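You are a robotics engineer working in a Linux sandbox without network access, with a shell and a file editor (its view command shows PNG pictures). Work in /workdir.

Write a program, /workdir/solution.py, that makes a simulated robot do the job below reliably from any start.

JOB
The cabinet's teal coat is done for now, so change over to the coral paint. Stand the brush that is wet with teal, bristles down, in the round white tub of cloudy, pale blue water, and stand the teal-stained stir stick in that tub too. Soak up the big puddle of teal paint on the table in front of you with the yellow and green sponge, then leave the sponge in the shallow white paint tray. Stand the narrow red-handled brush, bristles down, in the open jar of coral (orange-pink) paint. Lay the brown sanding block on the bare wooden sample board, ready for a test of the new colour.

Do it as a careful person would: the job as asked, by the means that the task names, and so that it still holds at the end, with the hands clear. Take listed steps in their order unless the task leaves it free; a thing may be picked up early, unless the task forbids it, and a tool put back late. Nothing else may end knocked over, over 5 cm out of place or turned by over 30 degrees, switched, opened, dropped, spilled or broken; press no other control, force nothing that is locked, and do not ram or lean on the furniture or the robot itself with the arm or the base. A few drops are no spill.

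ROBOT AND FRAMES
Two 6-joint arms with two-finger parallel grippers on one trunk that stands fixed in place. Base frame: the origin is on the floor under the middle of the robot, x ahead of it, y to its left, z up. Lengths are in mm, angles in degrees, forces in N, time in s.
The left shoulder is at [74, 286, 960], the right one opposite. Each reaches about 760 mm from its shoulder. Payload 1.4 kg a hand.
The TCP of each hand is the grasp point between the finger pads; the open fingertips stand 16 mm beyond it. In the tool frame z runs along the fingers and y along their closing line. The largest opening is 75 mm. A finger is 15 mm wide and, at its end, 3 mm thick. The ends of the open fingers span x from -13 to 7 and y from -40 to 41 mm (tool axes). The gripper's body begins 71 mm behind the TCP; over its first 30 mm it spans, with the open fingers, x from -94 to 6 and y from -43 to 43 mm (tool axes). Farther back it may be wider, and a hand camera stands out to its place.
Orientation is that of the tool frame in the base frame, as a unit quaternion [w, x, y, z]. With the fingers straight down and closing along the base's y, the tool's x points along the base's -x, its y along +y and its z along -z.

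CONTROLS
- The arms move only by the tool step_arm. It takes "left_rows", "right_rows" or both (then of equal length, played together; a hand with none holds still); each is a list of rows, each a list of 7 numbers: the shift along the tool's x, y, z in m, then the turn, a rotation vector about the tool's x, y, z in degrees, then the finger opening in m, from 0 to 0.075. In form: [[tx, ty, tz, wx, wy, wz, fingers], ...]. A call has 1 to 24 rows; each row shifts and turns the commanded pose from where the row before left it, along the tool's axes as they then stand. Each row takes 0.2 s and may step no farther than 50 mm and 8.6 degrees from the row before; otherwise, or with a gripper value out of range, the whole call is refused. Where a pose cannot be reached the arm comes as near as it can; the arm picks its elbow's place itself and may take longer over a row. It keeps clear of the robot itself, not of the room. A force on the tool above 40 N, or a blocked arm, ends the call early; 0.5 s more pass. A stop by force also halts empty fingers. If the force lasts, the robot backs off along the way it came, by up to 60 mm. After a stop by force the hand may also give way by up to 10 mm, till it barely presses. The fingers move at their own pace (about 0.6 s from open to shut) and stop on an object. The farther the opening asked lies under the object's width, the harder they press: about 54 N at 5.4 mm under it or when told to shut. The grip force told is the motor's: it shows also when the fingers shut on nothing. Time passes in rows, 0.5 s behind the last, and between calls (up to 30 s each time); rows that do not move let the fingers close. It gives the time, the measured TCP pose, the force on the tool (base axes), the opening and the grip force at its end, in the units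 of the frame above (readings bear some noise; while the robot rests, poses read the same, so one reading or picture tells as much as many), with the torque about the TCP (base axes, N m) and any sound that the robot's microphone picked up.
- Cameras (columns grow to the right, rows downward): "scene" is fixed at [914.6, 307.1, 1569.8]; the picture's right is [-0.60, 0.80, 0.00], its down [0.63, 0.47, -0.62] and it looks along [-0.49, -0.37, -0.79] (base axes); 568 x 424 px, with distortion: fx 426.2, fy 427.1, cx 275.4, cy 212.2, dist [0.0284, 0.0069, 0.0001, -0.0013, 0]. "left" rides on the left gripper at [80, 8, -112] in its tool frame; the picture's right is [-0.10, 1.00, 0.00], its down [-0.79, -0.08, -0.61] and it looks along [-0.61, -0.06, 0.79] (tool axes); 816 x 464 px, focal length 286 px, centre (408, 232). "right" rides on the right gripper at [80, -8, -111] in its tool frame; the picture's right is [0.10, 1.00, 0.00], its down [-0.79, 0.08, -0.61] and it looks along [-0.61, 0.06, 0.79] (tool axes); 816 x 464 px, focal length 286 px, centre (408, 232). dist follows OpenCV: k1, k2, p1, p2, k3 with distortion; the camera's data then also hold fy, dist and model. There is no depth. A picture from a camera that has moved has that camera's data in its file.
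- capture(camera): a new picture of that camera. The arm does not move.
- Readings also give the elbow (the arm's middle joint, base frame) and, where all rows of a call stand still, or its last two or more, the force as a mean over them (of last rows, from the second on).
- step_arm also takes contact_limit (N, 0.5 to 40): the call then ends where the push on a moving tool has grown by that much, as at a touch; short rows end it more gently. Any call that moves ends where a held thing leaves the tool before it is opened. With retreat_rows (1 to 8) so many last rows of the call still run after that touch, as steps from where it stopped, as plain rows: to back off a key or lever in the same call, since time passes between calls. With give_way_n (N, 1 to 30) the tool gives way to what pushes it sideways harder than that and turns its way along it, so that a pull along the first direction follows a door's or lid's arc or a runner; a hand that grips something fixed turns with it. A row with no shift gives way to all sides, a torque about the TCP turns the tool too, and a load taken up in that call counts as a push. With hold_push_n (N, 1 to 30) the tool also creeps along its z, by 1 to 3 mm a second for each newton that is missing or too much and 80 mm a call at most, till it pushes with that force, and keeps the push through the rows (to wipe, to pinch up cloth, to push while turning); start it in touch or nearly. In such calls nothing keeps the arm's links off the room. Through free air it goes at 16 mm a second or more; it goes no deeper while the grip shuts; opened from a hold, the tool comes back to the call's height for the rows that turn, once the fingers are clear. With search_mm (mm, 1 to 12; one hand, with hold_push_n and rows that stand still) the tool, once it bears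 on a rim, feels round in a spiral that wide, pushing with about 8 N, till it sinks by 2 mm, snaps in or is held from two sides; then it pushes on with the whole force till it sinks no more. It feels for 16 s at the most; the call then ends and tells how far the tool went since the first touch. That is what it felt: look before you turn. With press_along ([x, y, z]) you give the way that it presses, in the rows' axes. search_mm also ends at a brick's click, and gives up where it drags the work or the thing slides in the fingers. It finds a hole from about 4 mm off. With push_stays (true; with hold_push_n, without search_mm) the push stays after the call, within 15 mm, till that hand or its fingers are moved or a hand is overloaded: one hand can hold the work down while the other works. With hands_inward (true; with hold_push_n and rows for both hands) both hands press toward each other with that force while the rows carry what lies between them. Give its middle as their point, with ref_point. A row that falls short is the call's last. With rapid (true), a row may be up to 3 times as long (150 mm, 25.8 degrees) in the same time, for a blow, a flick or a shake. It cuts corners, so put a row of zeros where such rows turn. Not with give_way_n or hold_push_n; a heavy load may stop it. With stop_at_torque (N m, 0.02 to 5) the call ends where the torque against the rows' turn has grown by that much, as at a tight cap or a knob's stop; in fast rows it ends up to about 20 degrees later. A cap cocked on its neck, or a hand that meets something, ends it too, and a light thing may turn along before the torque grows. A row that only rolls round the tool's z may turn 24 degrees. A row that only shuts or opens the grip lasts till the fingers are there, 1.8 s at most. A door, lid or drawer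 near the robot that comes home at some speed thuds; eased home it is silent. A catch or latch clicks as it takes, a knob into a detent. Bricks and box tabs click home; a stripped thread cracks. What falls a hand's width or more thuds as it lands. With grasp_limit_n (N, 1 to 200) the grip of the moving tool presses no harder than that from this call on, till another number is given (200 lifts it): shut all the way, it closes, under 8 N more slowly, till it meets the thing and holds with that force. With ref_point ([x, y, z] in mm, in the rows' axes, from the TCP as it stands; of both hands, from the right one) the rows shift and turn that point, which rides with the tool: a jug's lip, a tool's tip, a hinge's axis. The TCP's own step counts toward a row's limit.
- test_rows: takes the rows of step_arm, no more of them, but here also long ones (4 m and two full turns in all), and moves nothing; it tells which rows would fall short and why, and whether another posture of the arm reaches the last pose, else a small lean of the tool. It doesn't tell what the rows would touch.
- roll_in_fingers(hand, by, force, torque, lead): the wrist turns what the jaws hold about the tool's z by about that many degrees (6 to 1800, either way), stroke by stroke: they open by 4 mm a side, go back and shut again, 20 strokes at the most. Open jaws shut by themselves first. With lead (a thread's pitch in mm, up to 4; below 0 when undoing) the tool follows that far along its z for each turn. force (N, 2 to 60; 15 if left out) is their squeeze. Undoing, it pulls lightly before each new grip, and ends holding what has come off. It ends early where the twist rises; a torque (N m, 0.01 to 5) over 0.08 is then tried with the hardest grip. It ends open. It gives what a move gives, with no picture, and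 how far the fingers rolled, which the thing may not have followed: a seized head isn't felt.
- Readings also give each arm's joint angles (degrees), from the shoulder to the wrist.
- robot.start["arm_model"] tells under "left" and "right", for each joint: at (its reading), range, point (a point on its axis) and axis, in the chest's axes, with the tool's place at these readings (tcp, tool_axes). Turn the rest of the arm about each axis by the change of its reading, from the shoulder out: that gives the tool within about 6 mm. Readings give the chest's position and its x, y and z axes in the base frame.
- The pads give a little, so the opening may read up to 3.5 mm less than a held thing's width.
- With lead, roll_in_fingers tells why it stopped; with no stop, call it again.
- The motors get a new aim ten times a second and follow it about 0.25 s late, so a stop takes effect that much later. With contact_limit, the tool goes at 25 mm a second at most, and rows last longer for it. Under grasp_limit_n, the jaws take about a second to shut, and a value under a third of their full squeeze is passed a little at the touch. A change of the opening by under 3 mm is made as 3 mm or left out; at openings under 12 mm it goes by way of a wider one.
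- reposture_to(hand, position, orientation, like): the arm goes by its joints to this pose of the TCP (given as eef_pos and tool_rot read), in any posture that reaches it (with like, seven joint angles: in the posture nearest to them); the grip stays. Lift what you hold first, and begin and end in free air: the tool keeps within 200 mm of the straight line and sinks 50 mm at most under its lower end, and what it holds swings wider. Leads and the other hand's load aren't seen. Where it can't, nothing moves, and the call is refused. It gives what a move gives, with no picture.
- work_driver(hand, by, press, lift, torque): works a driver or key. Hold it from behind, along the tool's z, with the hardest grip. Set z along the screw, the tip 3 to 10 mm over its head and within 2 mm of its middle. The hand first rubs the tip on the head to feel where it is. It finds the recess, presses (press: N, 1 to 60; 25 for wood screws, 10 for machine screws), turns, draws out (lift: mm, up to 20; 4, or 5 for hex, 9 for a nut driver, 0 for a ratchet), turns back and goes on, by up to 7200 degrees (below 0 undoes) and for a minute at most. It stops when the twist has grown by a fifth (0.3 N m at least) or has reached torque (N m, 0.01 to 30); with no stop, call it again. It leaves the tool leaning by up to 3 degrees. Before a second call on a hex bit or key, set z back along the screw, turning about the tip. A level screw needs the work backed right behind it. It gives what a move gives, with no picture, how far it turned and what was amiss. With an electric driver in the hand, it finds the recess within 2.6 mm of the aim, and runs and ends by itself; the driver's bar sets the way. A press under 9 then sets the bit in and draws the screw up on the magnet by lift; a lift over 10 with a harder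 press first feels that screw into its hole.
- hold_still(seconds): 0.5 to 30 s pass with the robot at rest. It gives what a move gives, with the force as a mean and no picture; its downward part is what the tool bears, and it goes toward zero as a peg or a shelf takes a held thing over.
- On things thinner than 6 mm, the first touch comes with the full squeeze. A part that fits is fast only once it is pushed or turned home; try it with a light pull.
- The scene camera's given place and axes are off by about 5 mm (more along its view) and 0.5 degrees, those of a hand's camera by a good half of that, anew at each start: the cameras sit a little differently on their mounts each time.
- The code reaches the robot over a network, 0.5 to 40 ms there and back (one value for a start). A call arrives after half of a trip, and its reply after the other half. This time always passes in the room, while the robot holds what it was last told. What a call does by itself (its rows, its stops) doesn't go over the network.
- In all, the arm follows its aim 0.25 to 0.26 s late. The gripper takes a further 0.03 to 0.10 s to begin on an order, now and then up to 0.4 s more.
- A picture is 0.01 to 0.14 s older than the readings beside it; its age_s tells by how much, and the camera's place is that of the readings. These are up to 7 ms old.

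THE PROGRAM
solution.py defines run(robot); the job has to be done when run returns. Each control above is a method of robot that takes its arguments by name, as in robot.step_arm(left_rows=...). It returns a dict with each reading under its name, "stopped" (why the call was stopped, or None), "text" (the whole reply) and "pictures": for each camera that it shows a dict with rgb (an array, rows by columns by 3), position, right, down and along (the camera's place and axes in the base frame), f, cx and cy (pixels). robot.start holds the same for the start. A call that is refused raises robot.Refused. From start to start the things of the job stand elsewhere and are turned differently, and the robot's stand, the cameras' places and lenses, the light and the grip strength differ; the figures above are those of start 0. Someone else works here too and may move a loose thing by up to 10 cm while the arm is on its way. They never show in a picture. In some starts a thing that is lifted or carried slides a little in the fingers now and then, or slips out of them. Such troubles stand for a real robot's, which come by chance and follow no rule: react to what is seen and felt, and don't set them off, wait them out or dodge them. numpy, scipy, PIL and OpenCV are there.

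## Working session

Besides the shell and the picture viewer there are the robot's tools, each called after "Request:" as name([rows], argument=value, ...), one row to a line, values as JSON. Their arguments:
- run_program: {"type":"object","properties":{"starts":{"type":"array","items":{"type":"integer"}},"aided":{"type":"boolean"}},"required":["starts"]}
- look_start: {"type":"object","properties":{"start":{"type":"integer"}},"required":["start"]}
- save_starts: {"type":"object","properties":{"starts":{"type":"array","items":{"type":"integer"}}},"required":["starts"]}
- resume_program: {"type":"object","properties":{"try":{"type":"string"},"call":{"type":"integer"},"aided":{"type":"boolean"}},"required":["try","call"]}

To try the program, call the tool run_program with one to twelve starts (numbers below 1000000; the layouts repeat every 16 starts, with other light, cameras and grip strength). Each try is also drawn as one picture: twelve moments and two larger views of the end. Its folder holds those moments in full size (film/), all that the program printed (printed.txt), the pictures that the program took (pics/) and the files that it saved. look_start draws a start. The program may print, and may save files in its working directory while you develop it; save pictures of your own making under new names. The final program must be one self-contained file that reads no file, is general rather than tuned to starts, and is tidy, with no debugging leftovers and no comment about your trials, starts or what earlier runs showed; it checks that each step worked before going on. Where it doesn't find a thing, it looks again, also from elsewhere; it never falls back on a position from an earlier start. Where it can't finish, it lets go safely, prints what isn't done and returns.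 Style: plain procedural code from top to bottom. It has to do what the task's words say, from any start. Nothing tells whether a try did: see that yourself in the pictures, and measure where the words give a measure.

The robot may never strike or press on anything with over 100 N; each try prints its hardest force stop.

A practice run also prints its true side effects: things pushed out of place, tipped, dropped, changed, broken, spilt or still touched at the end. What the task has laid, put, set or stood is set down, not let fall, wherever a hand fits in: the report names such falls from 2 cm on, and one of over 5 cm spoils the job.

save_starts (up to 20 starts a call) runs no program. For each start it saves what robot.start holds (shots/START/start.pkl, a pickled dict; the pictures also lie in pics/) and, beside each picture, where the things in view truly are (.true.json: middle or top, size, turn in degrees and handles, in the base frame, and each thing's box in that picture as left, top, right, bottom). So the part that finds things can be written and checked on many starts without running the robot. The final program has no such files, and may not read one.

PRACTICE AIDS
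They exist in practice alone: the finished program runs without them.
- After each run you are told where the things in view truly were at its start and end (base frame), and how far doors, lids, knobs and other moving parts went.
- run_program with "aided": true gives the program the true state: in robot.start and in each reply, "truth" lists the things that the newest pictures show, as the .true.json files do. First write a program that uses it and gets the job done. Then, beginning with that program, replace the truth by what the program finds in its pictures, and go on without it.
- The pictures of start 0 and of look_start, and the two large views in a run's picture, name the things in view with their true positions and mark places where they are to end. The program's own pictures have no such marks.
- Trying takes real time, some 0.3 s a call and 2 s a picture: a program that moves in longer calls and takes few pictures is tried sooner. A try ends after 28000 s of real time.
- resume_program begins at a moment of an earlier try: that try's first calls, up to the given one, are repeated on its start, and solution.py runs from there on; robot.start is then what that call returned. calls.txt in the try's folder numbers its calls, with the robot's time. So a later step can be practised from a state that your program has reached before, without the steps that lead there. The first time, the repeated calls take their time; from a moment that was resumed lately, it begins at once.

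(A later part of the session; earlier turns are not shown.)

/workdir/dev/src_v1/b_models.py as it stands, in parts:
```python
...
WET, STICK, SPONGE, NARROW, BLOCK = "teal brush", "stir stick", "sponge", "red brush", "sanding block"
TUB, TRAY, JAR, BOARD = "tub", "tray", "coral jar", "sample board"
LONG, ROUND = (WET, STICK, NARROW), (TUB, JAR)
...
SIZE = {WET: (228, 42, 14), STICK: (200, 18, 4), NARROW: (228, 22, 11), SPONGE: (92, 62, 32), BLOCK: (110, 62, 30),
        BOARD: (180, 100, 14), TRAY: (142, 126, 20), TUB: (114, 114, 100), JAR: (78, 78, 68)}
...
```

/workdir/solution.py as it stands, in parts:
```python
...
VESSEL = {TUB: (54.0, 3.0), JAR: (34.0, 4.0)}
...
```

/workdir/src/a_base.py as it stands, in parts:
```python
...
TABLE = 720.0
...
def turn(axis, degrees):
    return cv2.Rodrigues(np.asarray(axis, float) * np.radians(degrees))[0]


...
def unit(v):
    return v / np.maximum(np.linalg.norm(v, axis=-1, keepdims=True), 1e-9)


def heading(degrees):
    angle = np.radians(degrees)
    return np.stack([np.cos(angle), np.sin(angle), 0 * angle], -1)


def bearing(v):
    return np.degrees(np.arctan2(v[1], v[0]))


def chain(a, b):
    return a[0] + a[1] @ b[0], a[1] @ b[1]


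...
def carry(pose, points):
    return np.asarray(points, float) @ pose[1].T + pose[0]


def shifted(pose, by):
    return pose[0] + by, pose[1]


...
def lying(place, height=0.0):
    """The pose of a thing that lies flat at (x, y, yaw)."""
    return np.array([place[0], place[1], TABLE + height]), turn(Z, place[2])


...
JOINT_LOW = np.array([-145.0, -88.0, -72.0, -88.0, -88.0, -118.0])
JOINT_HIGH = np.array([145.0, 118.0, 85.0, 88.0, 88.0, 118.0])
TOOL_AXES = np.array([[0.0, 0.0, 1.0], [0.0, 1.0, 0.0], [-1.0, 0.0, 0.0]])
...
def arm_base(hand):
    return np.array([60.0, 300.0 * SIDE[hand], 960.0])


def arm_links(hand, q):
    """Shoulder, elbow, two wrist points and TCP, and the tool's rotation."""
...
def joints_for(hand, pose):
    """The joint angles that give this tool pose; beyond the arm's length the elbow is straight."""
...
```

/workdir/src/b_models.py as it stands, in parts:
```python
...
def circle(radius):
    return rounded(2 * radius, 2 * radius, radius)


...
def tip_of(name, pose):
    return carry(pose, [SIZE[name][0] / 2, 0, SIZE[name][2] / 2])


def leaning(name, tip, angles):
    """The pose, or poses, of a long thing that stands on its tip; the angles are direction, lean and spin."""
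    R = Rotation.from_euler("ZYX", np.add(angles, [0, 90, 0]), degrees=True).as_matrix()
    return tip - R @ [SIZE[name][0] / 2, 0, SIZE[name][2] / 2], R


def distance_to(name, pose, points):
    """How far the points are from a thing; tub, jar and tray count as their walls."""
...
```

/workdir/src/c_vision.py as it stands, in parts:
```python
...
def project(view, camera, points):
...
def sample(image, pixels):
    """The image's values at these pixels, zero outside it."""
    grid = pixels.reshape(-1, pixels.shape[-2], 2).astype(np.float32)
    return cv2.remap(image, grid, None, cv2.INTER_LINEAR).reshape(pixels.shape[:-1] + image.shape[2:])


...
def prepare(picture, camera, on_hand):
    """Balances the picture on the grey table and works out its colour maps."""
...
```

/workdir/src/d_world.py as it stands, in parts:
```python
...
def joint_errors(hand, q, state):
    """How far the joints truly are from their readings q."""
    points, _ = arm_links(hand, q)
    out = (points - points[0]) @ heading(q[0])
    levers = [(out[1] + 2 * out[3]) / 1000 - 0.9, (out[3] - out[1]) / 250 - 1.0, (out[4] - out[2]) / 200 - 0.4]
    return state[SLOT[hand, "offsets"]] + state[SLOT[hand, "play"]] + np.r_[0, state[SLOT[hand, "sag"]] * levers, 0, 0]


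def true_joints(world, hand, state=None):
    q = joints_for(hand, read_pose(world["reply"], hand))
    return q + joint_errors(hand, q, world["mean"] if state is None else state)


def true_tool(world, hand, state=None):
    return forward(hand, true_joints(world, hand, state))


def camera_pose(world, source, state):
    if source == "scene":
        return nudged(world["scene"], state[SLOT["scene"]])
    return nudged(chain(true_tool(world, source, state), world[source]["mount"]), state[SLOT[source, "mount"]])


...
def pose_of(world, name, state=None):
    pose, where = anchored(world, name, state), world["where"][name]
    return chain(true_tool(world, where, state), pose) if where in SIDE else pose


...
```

View /workdir/dev/v.png

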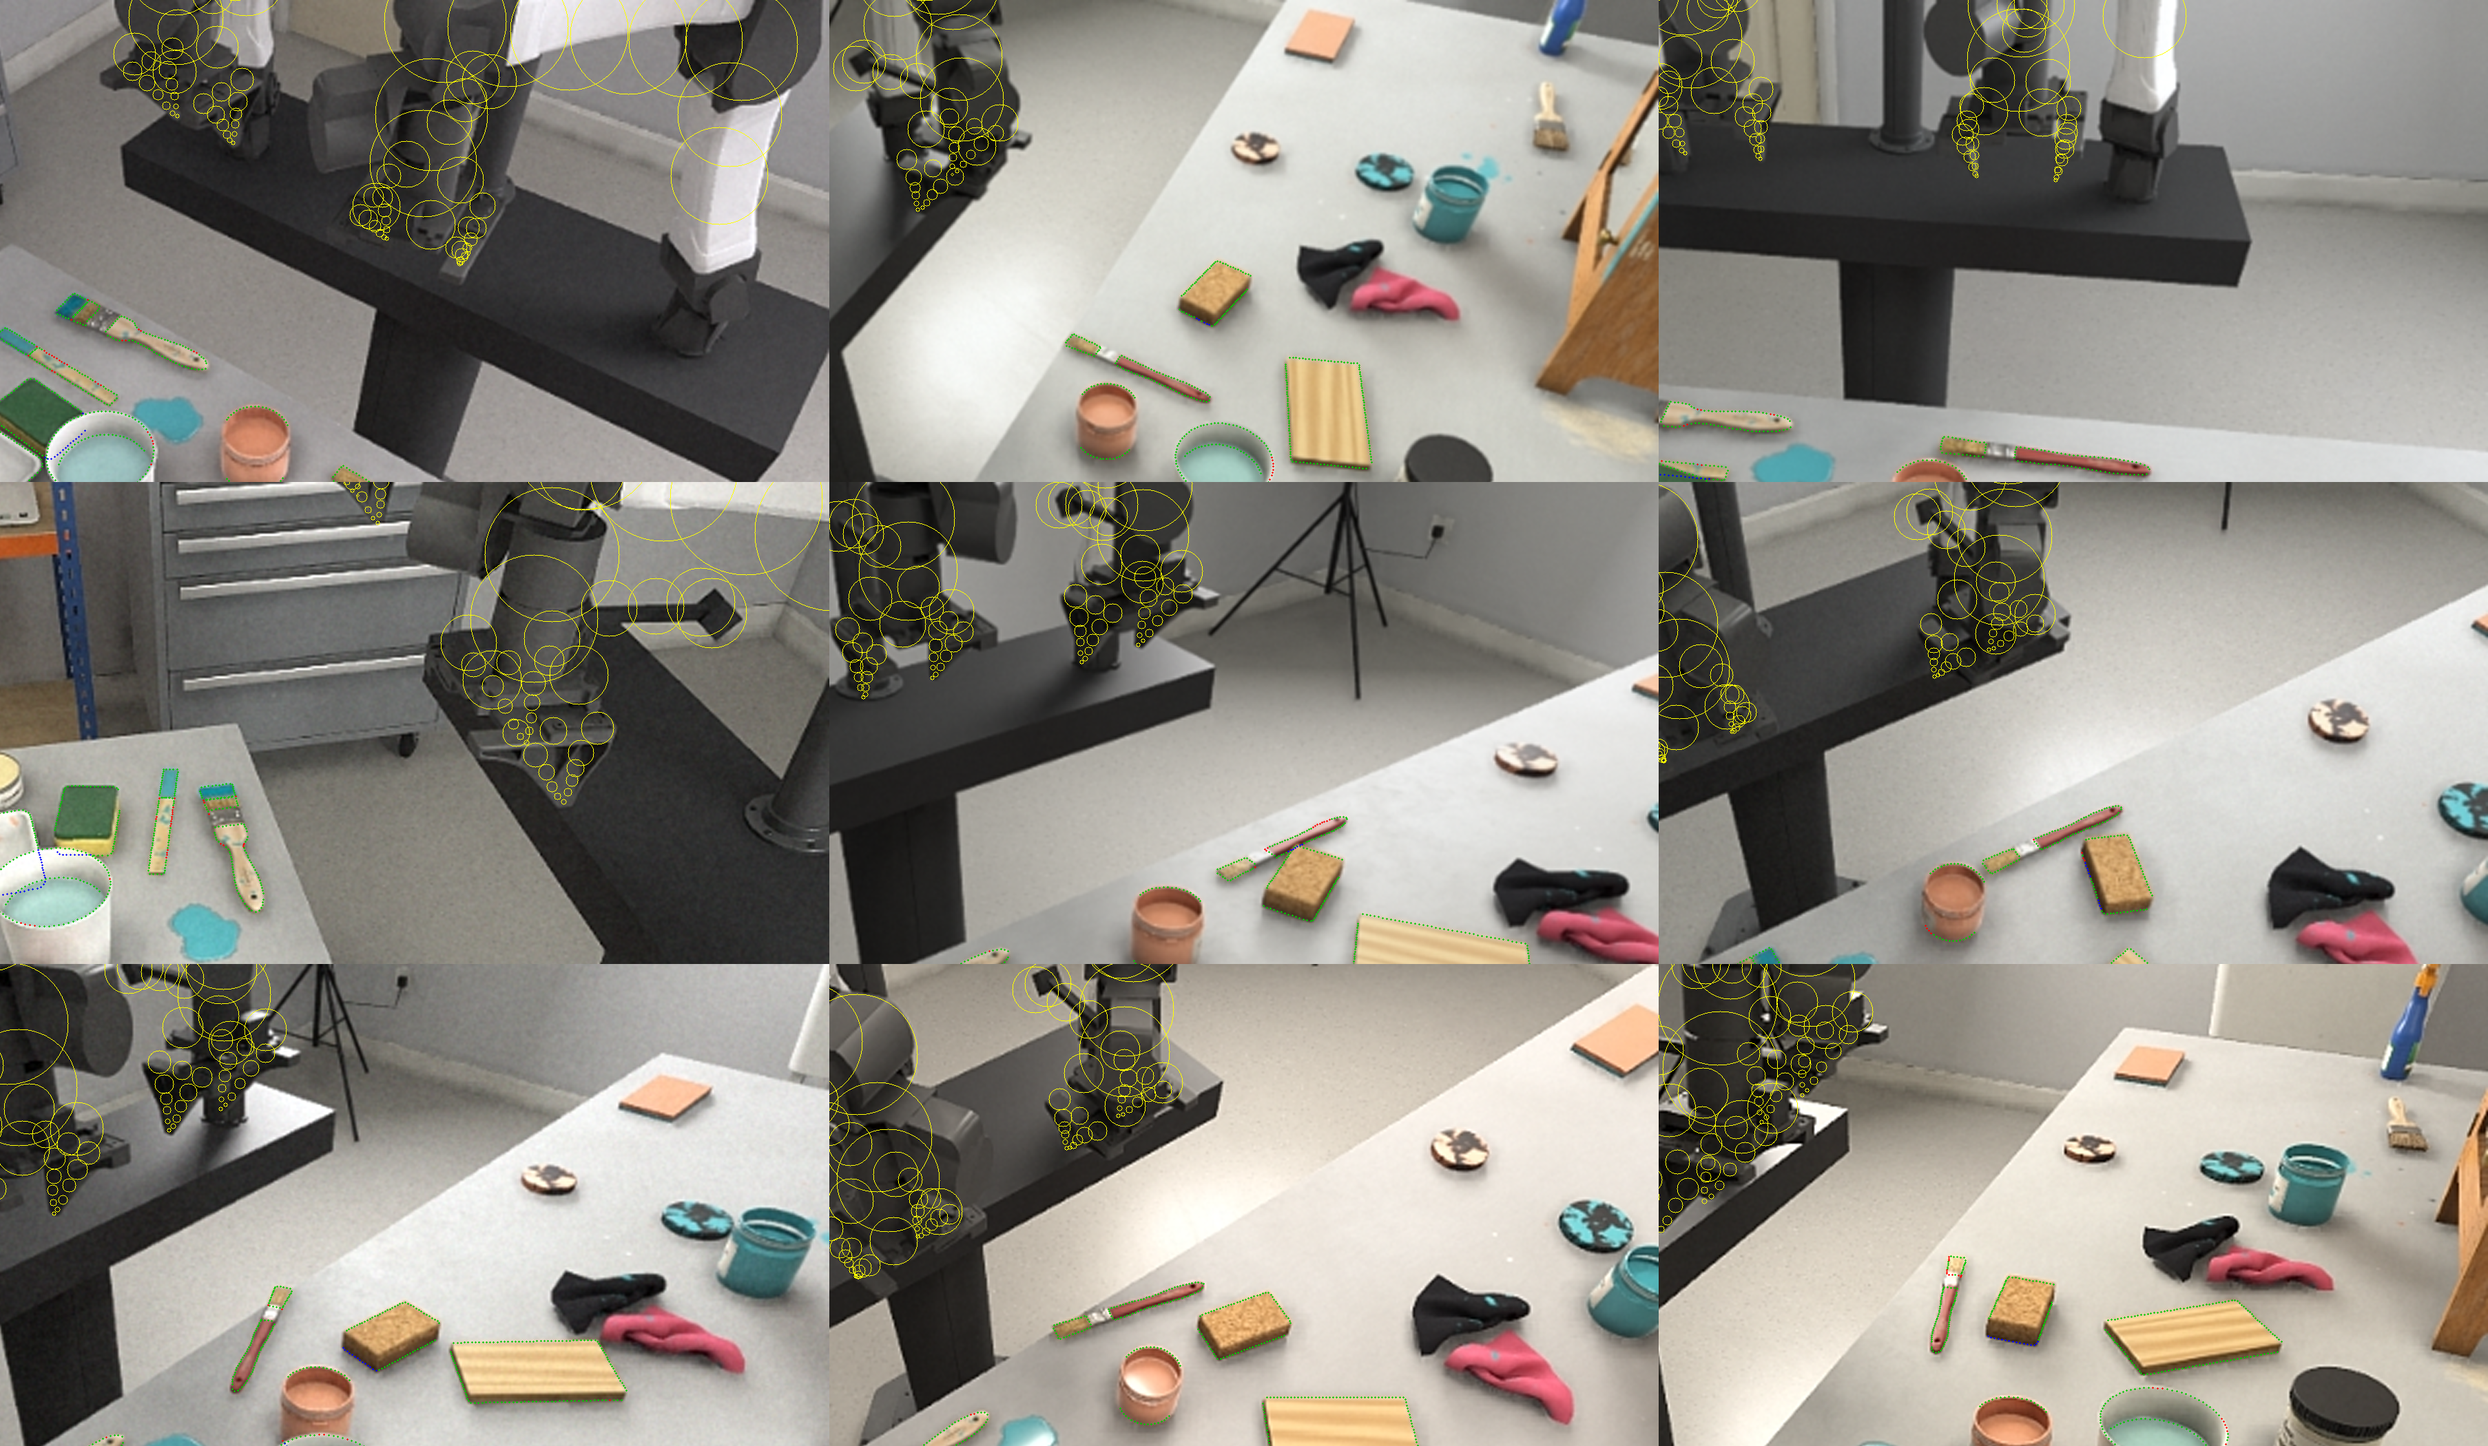

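```bash
cd /workdir; export OMP_NUM_THREADS=1; cat > src/e_plan.py <<'E'
# ---------------------------------------------------------------- clearance

# balls (x, y, z, radius) that fill the hand; a finger's y counts from its inner face
FINGER_BALLS = np.array([[1, 1.5, 13.5, 2.5], [-6, 2, 7, 3], [1, 3, 3, 3.5], [-14, 4, -4, 4.5], [0, 4, -9, 5],
                         [-24, 6, -20, 6.5], [-2, 6, -22, 7], [-38, 8, -38, 9], [-4, 9, -38, 10],
                         [-82, 8, -62, 9], [-58, 8, -58, 10], [-30, 8, -58, 10], [3, 8, -58, 12], [4, 21, -55, 9]])
BODY_BALLS = np.array([[-76, -25, -89, 21], [-76, 25, -89, 21], [-12, -25, -89, 21], [-12, 25, -89, 21],
                       [-44, 0, -120, 45], [-44, 0, -166, 45], [10, 0, -125, 20], [45, 0, -125, 20],
                       [88, -6, -120, 23], [88, 6, -120, 23]])
TIPS, BODY = np.r_[0:4, 14:18], slice(2 * len(FINGER_BALLS), None)
MAP_X, MAP_Y = np.arange(150, 950, 5.0), np.arange(-650, 650, 5.0)


def arm_balls(hand, q, opening):
    """Balls that fill the fingers, the hand and the arm, in the base frame."""
    points, R = arm_links(hand, q)
    finger = FINGER_BALLS + [0, opening / 2, 0, 0]
    local = np.vstack([finger, finger * [1, -1, 1, 1], BODY_BALLS])
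    motor = points[3] + turn(Z, q[0]) @ turn(Y, q[1:4].sum()) @ [-5, 0, 62]
    arm = np.vstack([np.linspace(points[0], points[1], 5)[2:], np.linspace(points[1], points[2], 6)[1:], motor])
    return np.vstack([np.c_[carry((points[4], R), local[:, :3]), local[:, 3]], np.c_[arm, np.full(len(arm), 45)]])


def thing_balls(name, pose):
    """Balls along a long thing, or round the edges of a squat one."""
    length, width, height = SIZE[name]
    radius = min(height / 2, 6)
    if name in LONG:
        along = np.linspace(radius - length / 2, length / 2 - radius, 14)
        aside = np.where(along > 0, width, min(width, 24)) / 2 - radius
        local = np.vstack([np.c_[along, side * aside, np.full(14, height / 2)] for side in (1, -1)])
    else:
        local = np.array(list(itertools.product(np.linspace(6 - length / 2, length / 2 - 6, 5),
                                                np.linspace(6 - width / 2, width / 2 - 6, 4), (6, height - 6))))
    return np.c_[carry(pose, local), np.full(len(local), radius)]


def swept(balls, shifts):
    """The balls along a way that goes through these shifts and ends where they are."""
    stops = np.vstack([shifts, np.zeros(3)])
    stops = np.vstack([stops, (stops[1:] + stops[:-1]) / 2])
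    return (balls + np.c_[stops, np.zeros(len(stops))][:, None]).reshape(-1, 4)


def gap(balls, poses):
    """The least distance of the balls from the things and from the robot's trunk."""
    points, radii = balls[:, :3], balls[:, 3]
    trunk = np.hypot(np.maximum(points[:, 0] - 125, 0), np.maximum(points[:, 2] - 960, 0))
    return (np.min([trunk] + [distance_to(name, pose, points) for name, pose in poses.items()], 0) - radii).min()


def table_gap(balls):
    return (balls[:, 2] - balls[:, 3]).min() - TABLE


def clutter_gap(world, balls):
    """The least distance of the balls from whatever else is on the table."""
    pixels = (balls[None, :, :2] - [MAP_X[0], MAP_Y[0]]) / 5
    aside = sample(world["clutter"], np.clip(pixels, 0, [len(MAP_X) - 1, len(MAP_Y) - 1]))[0]
    return (np.hypot(aside, np.maximum(balls[:, 2] - TABLE - 55, 0)) - balls[:, 3]).min()


def obstacles(world, *besides):
    return {name: pose_of(world, name) for name, where in world["where"].items()
            if name not in besides and where not in SIDE}


def joint_cost(world, hand, tool):
    """Grows as the pose nears the joints' limits; infinite beyond them."""
    q = joints_for(hand, tool)
    q = q - joint_errors(hand, q, world["mean"])
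    margins = np.minimum(q - JOINT_LOW, JOINT_HIGH - q)
    return 3 * np.exp(-margins / 5).sum() if margins.min() > 1 else np.inf


def room_cost(world, hand, tool, opening, poses, shifts):
    """Grows as the arm, coming by way of these shifts, nears anything; infinite where it would touch."""
    balls = arm_balls(hand, joints_for(hand, tool), opening)
    body = swept(balls[BODY], shifts)
    fine = min(gap(swept(balls, shifts), poses), table_gap(np.delete(balls, TIPS, 0)) + 4)
    wide = min(gap(body, poses), table_gap(body))
    if fine < 0.5 or wide < 4:
        return np.inf
    return 5 * np.exp(-fine / 4) + 5 * np.exp(-wide / 10) + 2 * np.exp(-max(clutter_gap(world, body), 0) / 10)


def cheapest(options, further_cost):
    """The cheapest of the options (cost so far, item), as (cost, item); further costs are worked out as needed."""
    best = (np.inf, None)
    for cost, item in sorted(options, key=lambda option: option[0]):
        if cost >= best[0]:
            break
        best = min(best, (cost + further_cost(item), item), key=lambda option: option[0])
    return best


# ---------------------------------------------------------------- grasps and goals

STEPS = {WET: TUB, STICK: TUB, SPONGE: TRAY, NARROW: JAR, BLOCK: BOARD}
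GRIP_WIDTH = {WET: 25, STICK: 18, NARROW: 16, SPONGE: 60, BLOCK: 62}
SQUEEZE = {WET: 200, STICK: 200, NARROW: 200, SPONGE: 8, BLOCK: 200}
# costs, and places of the tip on the vessel's floor from the far wall (-1) to the wall that it leans to (1):
# brushes slide until they lean right across, and the stick goes in beside the brush
FOOTINGS = {WET: ((0, -1), (1.2, -0.5), (3, 0)), STICK: ((0, 0.75), (0.3, 0.55)), NARROW: ((0, -1), (2.5, -0.6))}


def tool_turn(facing, pitch):
    return turn(Z, facing) @ turn(Y, pitch) @ TOOL_AXES


def release_opening(name):
    return min(GRIP_WIDTH[name] + 24.0, 75.0)


def grasps(name):
    """Ways to hold a thing, as (cost, pose of the tool in the thing's frame)."""
    if name in LONG:
        usual = {WET: -50, STICK: -55, NARROW: -35}[name]
        ways = [(abs(pitch - 95) / 25 + (facing == 0) + abs(shift) / 15, facing, pitch, 0, usual + shift)
                for facing in (180, 0) for pitch in (50, 62, 75, 90, 102, 112) for shift in (0, 15, -15, -28)]
    else:
        ends = (0, 12, 24, -12) if name == SPONGE else (0, 18, 34, -18)
        ways = [(abs(pitch - 90) / 45 + abs(end) / 30 + abs(roll) / 4, facing, pitch, roll, -end * heading(facing)[0])
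                for facing in (0, 180) for pitch in (105, 90, 75, 62, 52, 46, 41) for end in ends
                for roll in (0, 9, -9, 16, -16)]
    found = []
    for cost, facing, pitch, roll, along in ways:
        R = turn(X, roll) @ tool_turn(facing, pitch)
        tip = (FINGER_BALLS[:4, :3] @ R[2] - FINGER_BALLS[:4, 3]).min() - GRIP_WIDTH[name] / 2 * abs(R[2, 1])
        height = (0 if name in LONG else 7 - abs(roll) / 4) - tip
        found.append((cost, (np.array([along, (height - SIZE[name][2] / 2) * R[2, 1] / -R[1, 1], height]), R)))
    return found


def squared(grasp):
    """The grasp once the fingers have turned the thing square to their faces."""
    closing = grasp[1][:, 1] * np.sign(grasp[1][1, 1])
    return grasp[0] * [1, 0, 1], turn(X, -bearing(closing[1:])) @ grasp[1]


def approach(world, name, goal, target):
    """Shifts from the goal to where the thing waits above it, and to where it is just short of touching."""
    if target not in ROUND:
        return np.outer([50, 20], Z)
    out = (tip_of(name, goal) - pose_of(world, target)[0]) * [1, 1, 0]
    entry = out * (0.15 if name == STICK else -1) + (SIZE[target][2] - 6) * Z
    return np.array([entry + 30 * Z, entry])


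def crowding(world, name, goal):
    """How much a standing thing's handle will be in the arms' way during the later steps."""
    later = list(STEPS)[list(STEPS).index(name) + 1:]
    places = [pose_of(world, other)[0] for other in {*later, *map(STEPS.get, later)} - {STEPS[name]}
              if other in world["where"]]
    if SPONGE in later and len(world["puddle"]):
        places.append(world["puddle"].mean(0))
    end, cost = carry(goal, -SIZE[name][0] / 2 * X), 0.0
    for place in places:
        lane = place + np.outer((0, 70, 140), unit(arm_base("left" if place[1] > 0 else "right") - place))
        cost += 4 * np.exp(-np.linalg.norm((lane - end)[:, :2], axis=1).min() / 50)
    return cost


def stand_goals(world, name, vessel):
    """Poses of a long thing on the vessel's floor, leaning to its rim, as (cost, pose)."""
    (floor_radius, rim_radius, floor), middle = VESSEL[vessel], pose_of(world, vessel)[0]
    _, width, height = SIZE[name]
    others, found = obstacles(world, name, vessel), []
    for (cost, footing), toward in itertools.product(FOOTINGS[name], range(0, 360, 15)):
        for spin in range(0, 180, 30):
            across, along = np.abs(turn(Z, spin)[:2, :2]) @ [width / 2, height / 2]
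            out = footing * (np.sqrt(floor_radius**2 - across**2) - 0.8 * along - 3)
            way = np.array([SIZE[vessel][2] - floor - 0.5 * along, rim_radius - 3 - out])
            lean = bearing(way) - np.degrees(np.arcsin(min(along, 12) / np.linalg.norm(way)))
            tip = middle + out * heading(toward) + (floor + along * np.sin(np.radians(lean))) * Z
            goal = leaning(name, tip, (toward, lean, spin))
            if spin == 0:
                in_the_way = crowding(world, name, goal)
            room = gap(swept(thing_balls(name, goal), approach(world, name, goal, vessel)), others)
            total = cost + in_the_way + 0.8 * np.sin(np.radians(spin)) + 6 * np.exp(-room / 4)
            if room > 0:
                found += [(total, goal), (total, leaning(name, tip, (toward, lean, spin + 180)))]
    return found


def lay_goals(world, name, support):
    """Poses of a squat thing flat on the support and within its edges, as (cost, pose)."""
    base, (length, width, _) = pose_of(world, support), SIZE[name]
    room = np.array(SIZE[support][:2]) / 2 - (14 if support == TRAY else 0)
    height = 3.0 if support == TRAY else SIZE[support][2]
    found = []
    for yaw, x, y in itertools.product(range(0, 360, 10), (-30, -15, 0, 15, 30), (-10, 0, 10)):
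        R = turn(Z, yaw)
        over = (np.abs([x, y]) + np.abs(R[:2, :2]) @ [length / 2, width / 2] - room).max()
        if over < (0 if support == TRAY else 18):
            cost = np.hypot(x, y) / 40 + np.exp(over / 10)
            found.append((cost, chain(base, (np.array([x, y, height]), R))))
    return found


def goals_for(world, name):
    return (stand_goals if name in LONG else lay_goals)(world, name, STEPS[name])


def best_goal(world, hand, name, grasp, goals, target):
    """The goal that is easiest to reach with this grasp, as (cost, pose of the thing)."""
    poses = obstacles(world, name)

    def further_cost(goal):
        tool = chain(goal, grasp)
        cost = joint_cost(world, hand, tool)
        if cost < np.inf:
            shifts = approach(world, name, goal, target)
            cost += 0.3 * joint_cost(world, hand, shifted(tool, shifts[0]))
        return cost if cost == np.inf else cost + room_cost(world, hand, tool, release_opening(name), poses, shifts)

    return cheapest(goals, further_cost)


def best_entry(world, hand, name, tool, poses):
    """The best opening with which to come down round a thing, as (cost, opening)."""
    cost = joint_cost(world, hand, tool)
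    if cost < np.inf:
        cost += 0.3 * joint_cost(world, hand, shifted(tool, 70 * Z))
    spare = ((0, 26), (0.7, 18), (1.8, 12)) if name in LONG else ((0, 15),)
    options = [(cost + extra, min(GRIP_WIDTH[name] + more, 75.0)) for extra, more in spare]
    return cheapest(options, lambda opening: room_cost(world, hand, tool, opening, poses, np.outer([90, 30], Z)))


def best_way(world, name, goals, target, besides=()):
    """The best hand and grasp to take a thing from where it lies to one of the goals, as (cost, (hand, grasp))."""
    pose, poses = pose_of(world, name), obstacles(world, name, *besides)
    least = min((cost for cost, _ in goals), default=np.inf)
    options = [(least + cost + best_entry(world, hand, name, chain(pose, grasp), poses)[0], (hand, grasp))
               for hand in SIDE for cost, grasp in grasps(name)]
    return cheapest(options, lambda way: best_goal(world, way[0], name, squared(way[1]), goals, target)[0] - least)


def spare_goals(world, name):
    """Free places on the table, as (cost, pose); the cost tells how hard the thing's own step is from there."""
    goals = goals_for(world, name) if STEPS[name] in world["where"] else []
    ways = [(cost + min(best_goal(world, hand, name, grasp, goals, STEPS[name])[0], 20), hand, grasp)
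            for hand in SIDE for cost, grasp in grasps(name) if cost < 0.85]
    poses, (low, high), here, found = obstacles(world, name), world["area"], pose_of(world, name)[0], []
    for place in itertools.product(np.arange(low[0] + 20, 620, 30), np.arange(low[1], high[1], 40), range(0, 360, 30)):
        goal = lying(place)
        balls = thing_balls(name, goal)
        paint = np.linalg.norm(world["puddle"][::9, None, :2] - balls[:, :2], axis=2).min(initial=999)
        room = min(gap(balls, poses), clutter_gap(world, balls), paint)
        if room > 22 and (balls[:, :2] > low - [15, 60]).all():
            onward = min(cost + joint_cost(world, hand, chain(goal, grasp)) for cost, hand, grasp in ways)
            found.append((onward + 6 * np.exp(-room / 20) + np.linalg.norm(goal[0] - here) / 300, goal))
    return sorted(found, key=lambda option: option[0])[:150]


def plan(world, name):
    """What to move next for this thing's step, as (thing, target, goals, (hand, grasp)).

    That is the thing itself to its target, or else a neighbour out of the way or the thing to a handier place."""
    goals = goals_for(world, name)
    cost, way = best_way(world, name, goals, STEPS[name])
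    options = [(cost, (name, STEPS[name], goals, way))]
    if cost > 7:
        balls = thing_balls(name, pose_of(world, name))
        for other, pose in obstacles(world, name).items():
            if other in STEPS and world["where"][other] == TOP and gap(balls, {other: pose}) < 45:
                freed = best_way(world, name, goals, STEPS[name], [other])[0] + 2
                if freed < cost:
                    places = spare_goals(world, other)
                    effort, way = best_way(world, other, places, TOP)
                    options.append((freed + max(effort - 10, 0), (other, TOP, places, way)))
    if min(cost for cost, _ in options) > 9:
        places = spare_goals(world, name)
        effort, way = best_way(world, name, places, TOP)
        options.append((effort + 2, (name, TOP, places, way)))
    return cheapest(options, lambda _: 0)[1]
E
cat > dev/t_balls.py <<'E'
exec(open('/workdir/dev/lib.py').read())
tiles=[]
for s,ks in ((5,(0,6,8,21)),(0,(0,6,15,22)),(4,(6,8,15,22))):
    L=[l for l in pickle.load(open(f'runs/008_start{s}/looks.pkl','rb'))]
    for k in ks:
        l=next(x for x in L[k:] if x['src']=='scene');w=l['world'];cam=camera_pose(w,'scene',w['mean']);v=prepare(l['pic'],cam,False)
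        im=cv2.resize(l['pic']['rgb'][:,:,::-1],None,fx=2,fy=2,interpolation=cv2.INTER_CUBIC);im=np.uint8(255*(im/255.)**.6)
        h=max(SIDE,key=lambda h:true_tool(w,h)[0][0]);b=arm_balls(h,true_joints(w,h),w['reply'][h+'_opening'])
        for i,(u,bb) in enumerate(zip(project(v,cam,b[:,:3]),b)):
            if i>=28: cv2.circle(im,tuple((u*2+1).astype(int).tolist()),int(2*bb[3]*v['focal'][0]/((bb[:3]-cam[0])@cam[1][:,2])),(0,0,255) if i==len(b)-1 else (0,255,255),1)
        u=(project(v,cam,b[33,:3])*2).astype(int);im=cv2.copyMakeBorder(im,400,400,400,400,0);tiles.append(im[u[1]+400-170:u[1]+400+190,u[0]+400-190:u[0]+400+190])
cv2.imwrite('dev/v.png',np.vstack([np.hstack(tiles[i:i+4]) for i in range(0,len(tiles),4)]))
E
python dev/t_balls.py; python dev/t_stand.py 0 1 2 4 5 6 > /tmp/a1.txt 2>&1 & python dev/t_stand.py 8 9 11 12 13 14 > /tmp/a2.txt 2>&1; wait; cat /tmp/a1.txt /tmp/a2.txt | grep 'NEW\|Error\|File'
```

```text
0 28 scene teal NEW True 0.96/0.4 err [-1.5 -2.8 -3.5] yaw -107/-109.0 lean 47 45 [732.0, 904.0] tub 0.91 0.6s
0 56 scene stir NEW True 0.83/0.5 err [-0.1  2.1 -2.4] yaw 50/49.0 lean 8 96 [724.0, 924.0] tub 0.81 0.6s
0 82 scene red  NEW True 0.89/0.7 err [ 9.3 -9.7  7.2] yaw 151/147.0 lean 43 44 [729.0, 895.0] coral jar 1.00 0.6s
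1 30 scene teal NEW True 0.64/0.4 err [-3.5  1.2  5. ] yaw 6/0.0 lean 37 135 [733.0, 903.0] tub 0.85 0.6s
1 117 scene stir NEW True 0.86/0.4 err [136.6 123.5  98.2] yaw -37/177.0 lean 14 0 [720.0, 724.0] tub 0.82 0.8s
1 146 scene red  NEW True 0.53/0.5 err [ 2.5 -2.   2.1] yaw 111/123.0 lean 6 85 [724.0, 952.0] coral jar 0.71 1.0s
2 26 scene teal NEW True 0.84/0.4 err [-0.2  4.  -4.3] yaw 20/12.0 lean 40 135 [733.0, 904.0] tub 0.79 0.6s
2 56 scene stir NEW True 0.93/0.4 err [-3.8 -0.8 -1.5] yaw 80/42.0 lean 41 157 [778.0, 861.0] tub 0.81 0.8s
2 91 scene red  NEW False 0.00/0.7 err [-18.7  51.5  54.5] yaw 120/103.0 lean 36 23 [717.0, 814.0] coral jar 0.82 0.9s
4 26 scene teal NEW True 0.92/0.4 err [-2.2 -0.4 -0.9] yaw 53/56.0 lean 50 136 [735.0, 903.0] tub 0.68 0.6s
4 54 scene stir NEW True 0.70/0.4 err [ 0.1 -7.  -0.2] yaw 153/85.0 lean 29 142 [756.0, 876.0] tub 0.63 0.8s
4 79 scene red  NEW True 0.94/0.7 err [ 3.  -2.7  3.3] yaw 143/139.0 lean 45 44 [732.0, 897.0] coral jar 0.77 0.8s
5 31 scene teal NEW True 0.88/0.4 err [27.3 25.4 -4.2] yaw -61/-19.0 lean 37 137 [738.0, 904.0] tub 0.86 0.6s
5 56 scene stir NEW True 0.68/0.5 err [11.4  1.8 11.4] yaw -143/-168.0 lean 32 58 [724.0, 891.0] tub 0.87 0.6s
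5 82 scene red  NEW True 0.86/0.7 err [4.7 5.3 5.6] yaw -109/-113.0 lean 42 48 [726.0, 902.0] coral jar 0.82 0.8s
6 29 scene teal NEW True 0.60/0.4 err [-6.   5.1 -0.5] yaw 21/7.0 lean 34 135 [732.0, 905.0] tub 0.76 0.7s
6 56 scene stir NEW False 0.04/0.5 err [ 4.1 -6.1 11.1] yaw 75/76.0 lean 8 121 [724.0, 898.0] tub 0.86 0.8s
6 81 scene red  NEW True 0.88/0.5 err [10.1 -6.5 10.4] yaw 175/177.0 lean 48 42 [734.0, 894.0] coral jar 0.91 1.0s
8 30 scene teal NEW True 0.86/0.4 err [-1.6  3.7 -4.3] yaw 4/5.0 lean 46 135 [732.0, 905.0] tub 0.89 0.6s
8 60 scene stir NEW False 0.00/0.1 err [ 4.6 -6.   9.3] yaw 86/85.0 lean 21 121 [724.0, 898.0] tub 0.70 0.6s
8 86 scene red  NEW True 0.75/0.6 err [-1.6 -6.4  7. ] yaw 153/152.0 lean 36 45 [725.0, 895.0] coral jar 1.00 0.6s
9 33 scene teal NEW True 0.92/0.4 err [-2.2  1.7 -3.3] yaw -23/-25.0 lean 50 137 [737.0, 903.0] tub 0.90 0.6s
9 61 scene stir NEW True 0.62/0.5 err [-83.9   4.9  34.8] yaw -82/168.0 lean 12 56 [724.0, 888.0] tub 0.85 0.8s
9 86 scene red  NEW False 0.03/0.7 err [-26.3  70.4 106.3] yaw 135/150.0 lean 12 90 [718.0, 742.0] coral jar 0.79 0.9s
11 27 scene teal NEW True 0.52/0.5 err [-8.1 -1.4 15. ] yaw 30/-16.0 lean 18 135 [733.0, 904.0] tub 0.69 0.6s
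11 53 scene stir NEW True 0.96/0.5 err [ 1.6  0.9 -0.4] yaw -132/-152.0 lean 10 80 [724.0, 922.0] tub 0.73 0.7s
11 78 scene red  NEW True 1.00/0.4 err [12.1 -8.1 15.9] yaw 160/-176.0 lean 44 43 [731.0, 894.0] coral jar 1.00 0.8s
12 30 scene teal NEW True 0.90/0.4 err [-7.9  1.8 -1.8] yaw 27/20.0 lean 38 137 [738.0, 903.0] tub 0.72 0.6s
12 61 scene stir NEW True 0.98/0.5 err [ 2.1  1.7 -1.1] yaw 113/90.0 lean 19 92 [724.0, 919.0] tub 0.90 0.8s
12 88 scene red  NEW True 0.77/0.7 err [12.4 -6.4 16.8] yaw 168/173.0 lean 44 42 [734.0, 896.0] coral jar 1.00 1.2s
13 30 scene teal NEW True 0.79/0.5 err [-1.6  4.7 18.9] yaw 4/38.0 lean 11 134 [730.0, 903.0] tub 0.87 0.4s
13 83 scene stir NEW False 0.00/0.5 err [187.1 361.7  98.9] yaw -29/-144.0 lean 12 180 [720.0, 724.0] tub 0.57 0.8s
13 110 scene red  NEW True 1.00/0.7 err [2.1 3.5 6.4] yaw 152/152.0 lean 45 45 [727.0, 895.0] coral jar 0.74 0.8s
14 29 scene teal NEW True 0.85/0.5 err [ 15.4 -22.8  12.1] yaw 80/41.0 lean 46 133 [729.0, 905.0] tub 0.79 0.6s
14 82 scene stir NEW False 0.38/0.5 err [-6.6  0.1  7.5] yaw -26/-30.0 lean 10 117 [724.0, 905.0] tub 0.71 0.8s
14 109 scene red  NEW False 0.31/0.2 err [  3.3 -18.4  10.3] yaw 134/135.0 lean 32 57 [723.0, 920.0] coral jar 1.00 1.0s
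```

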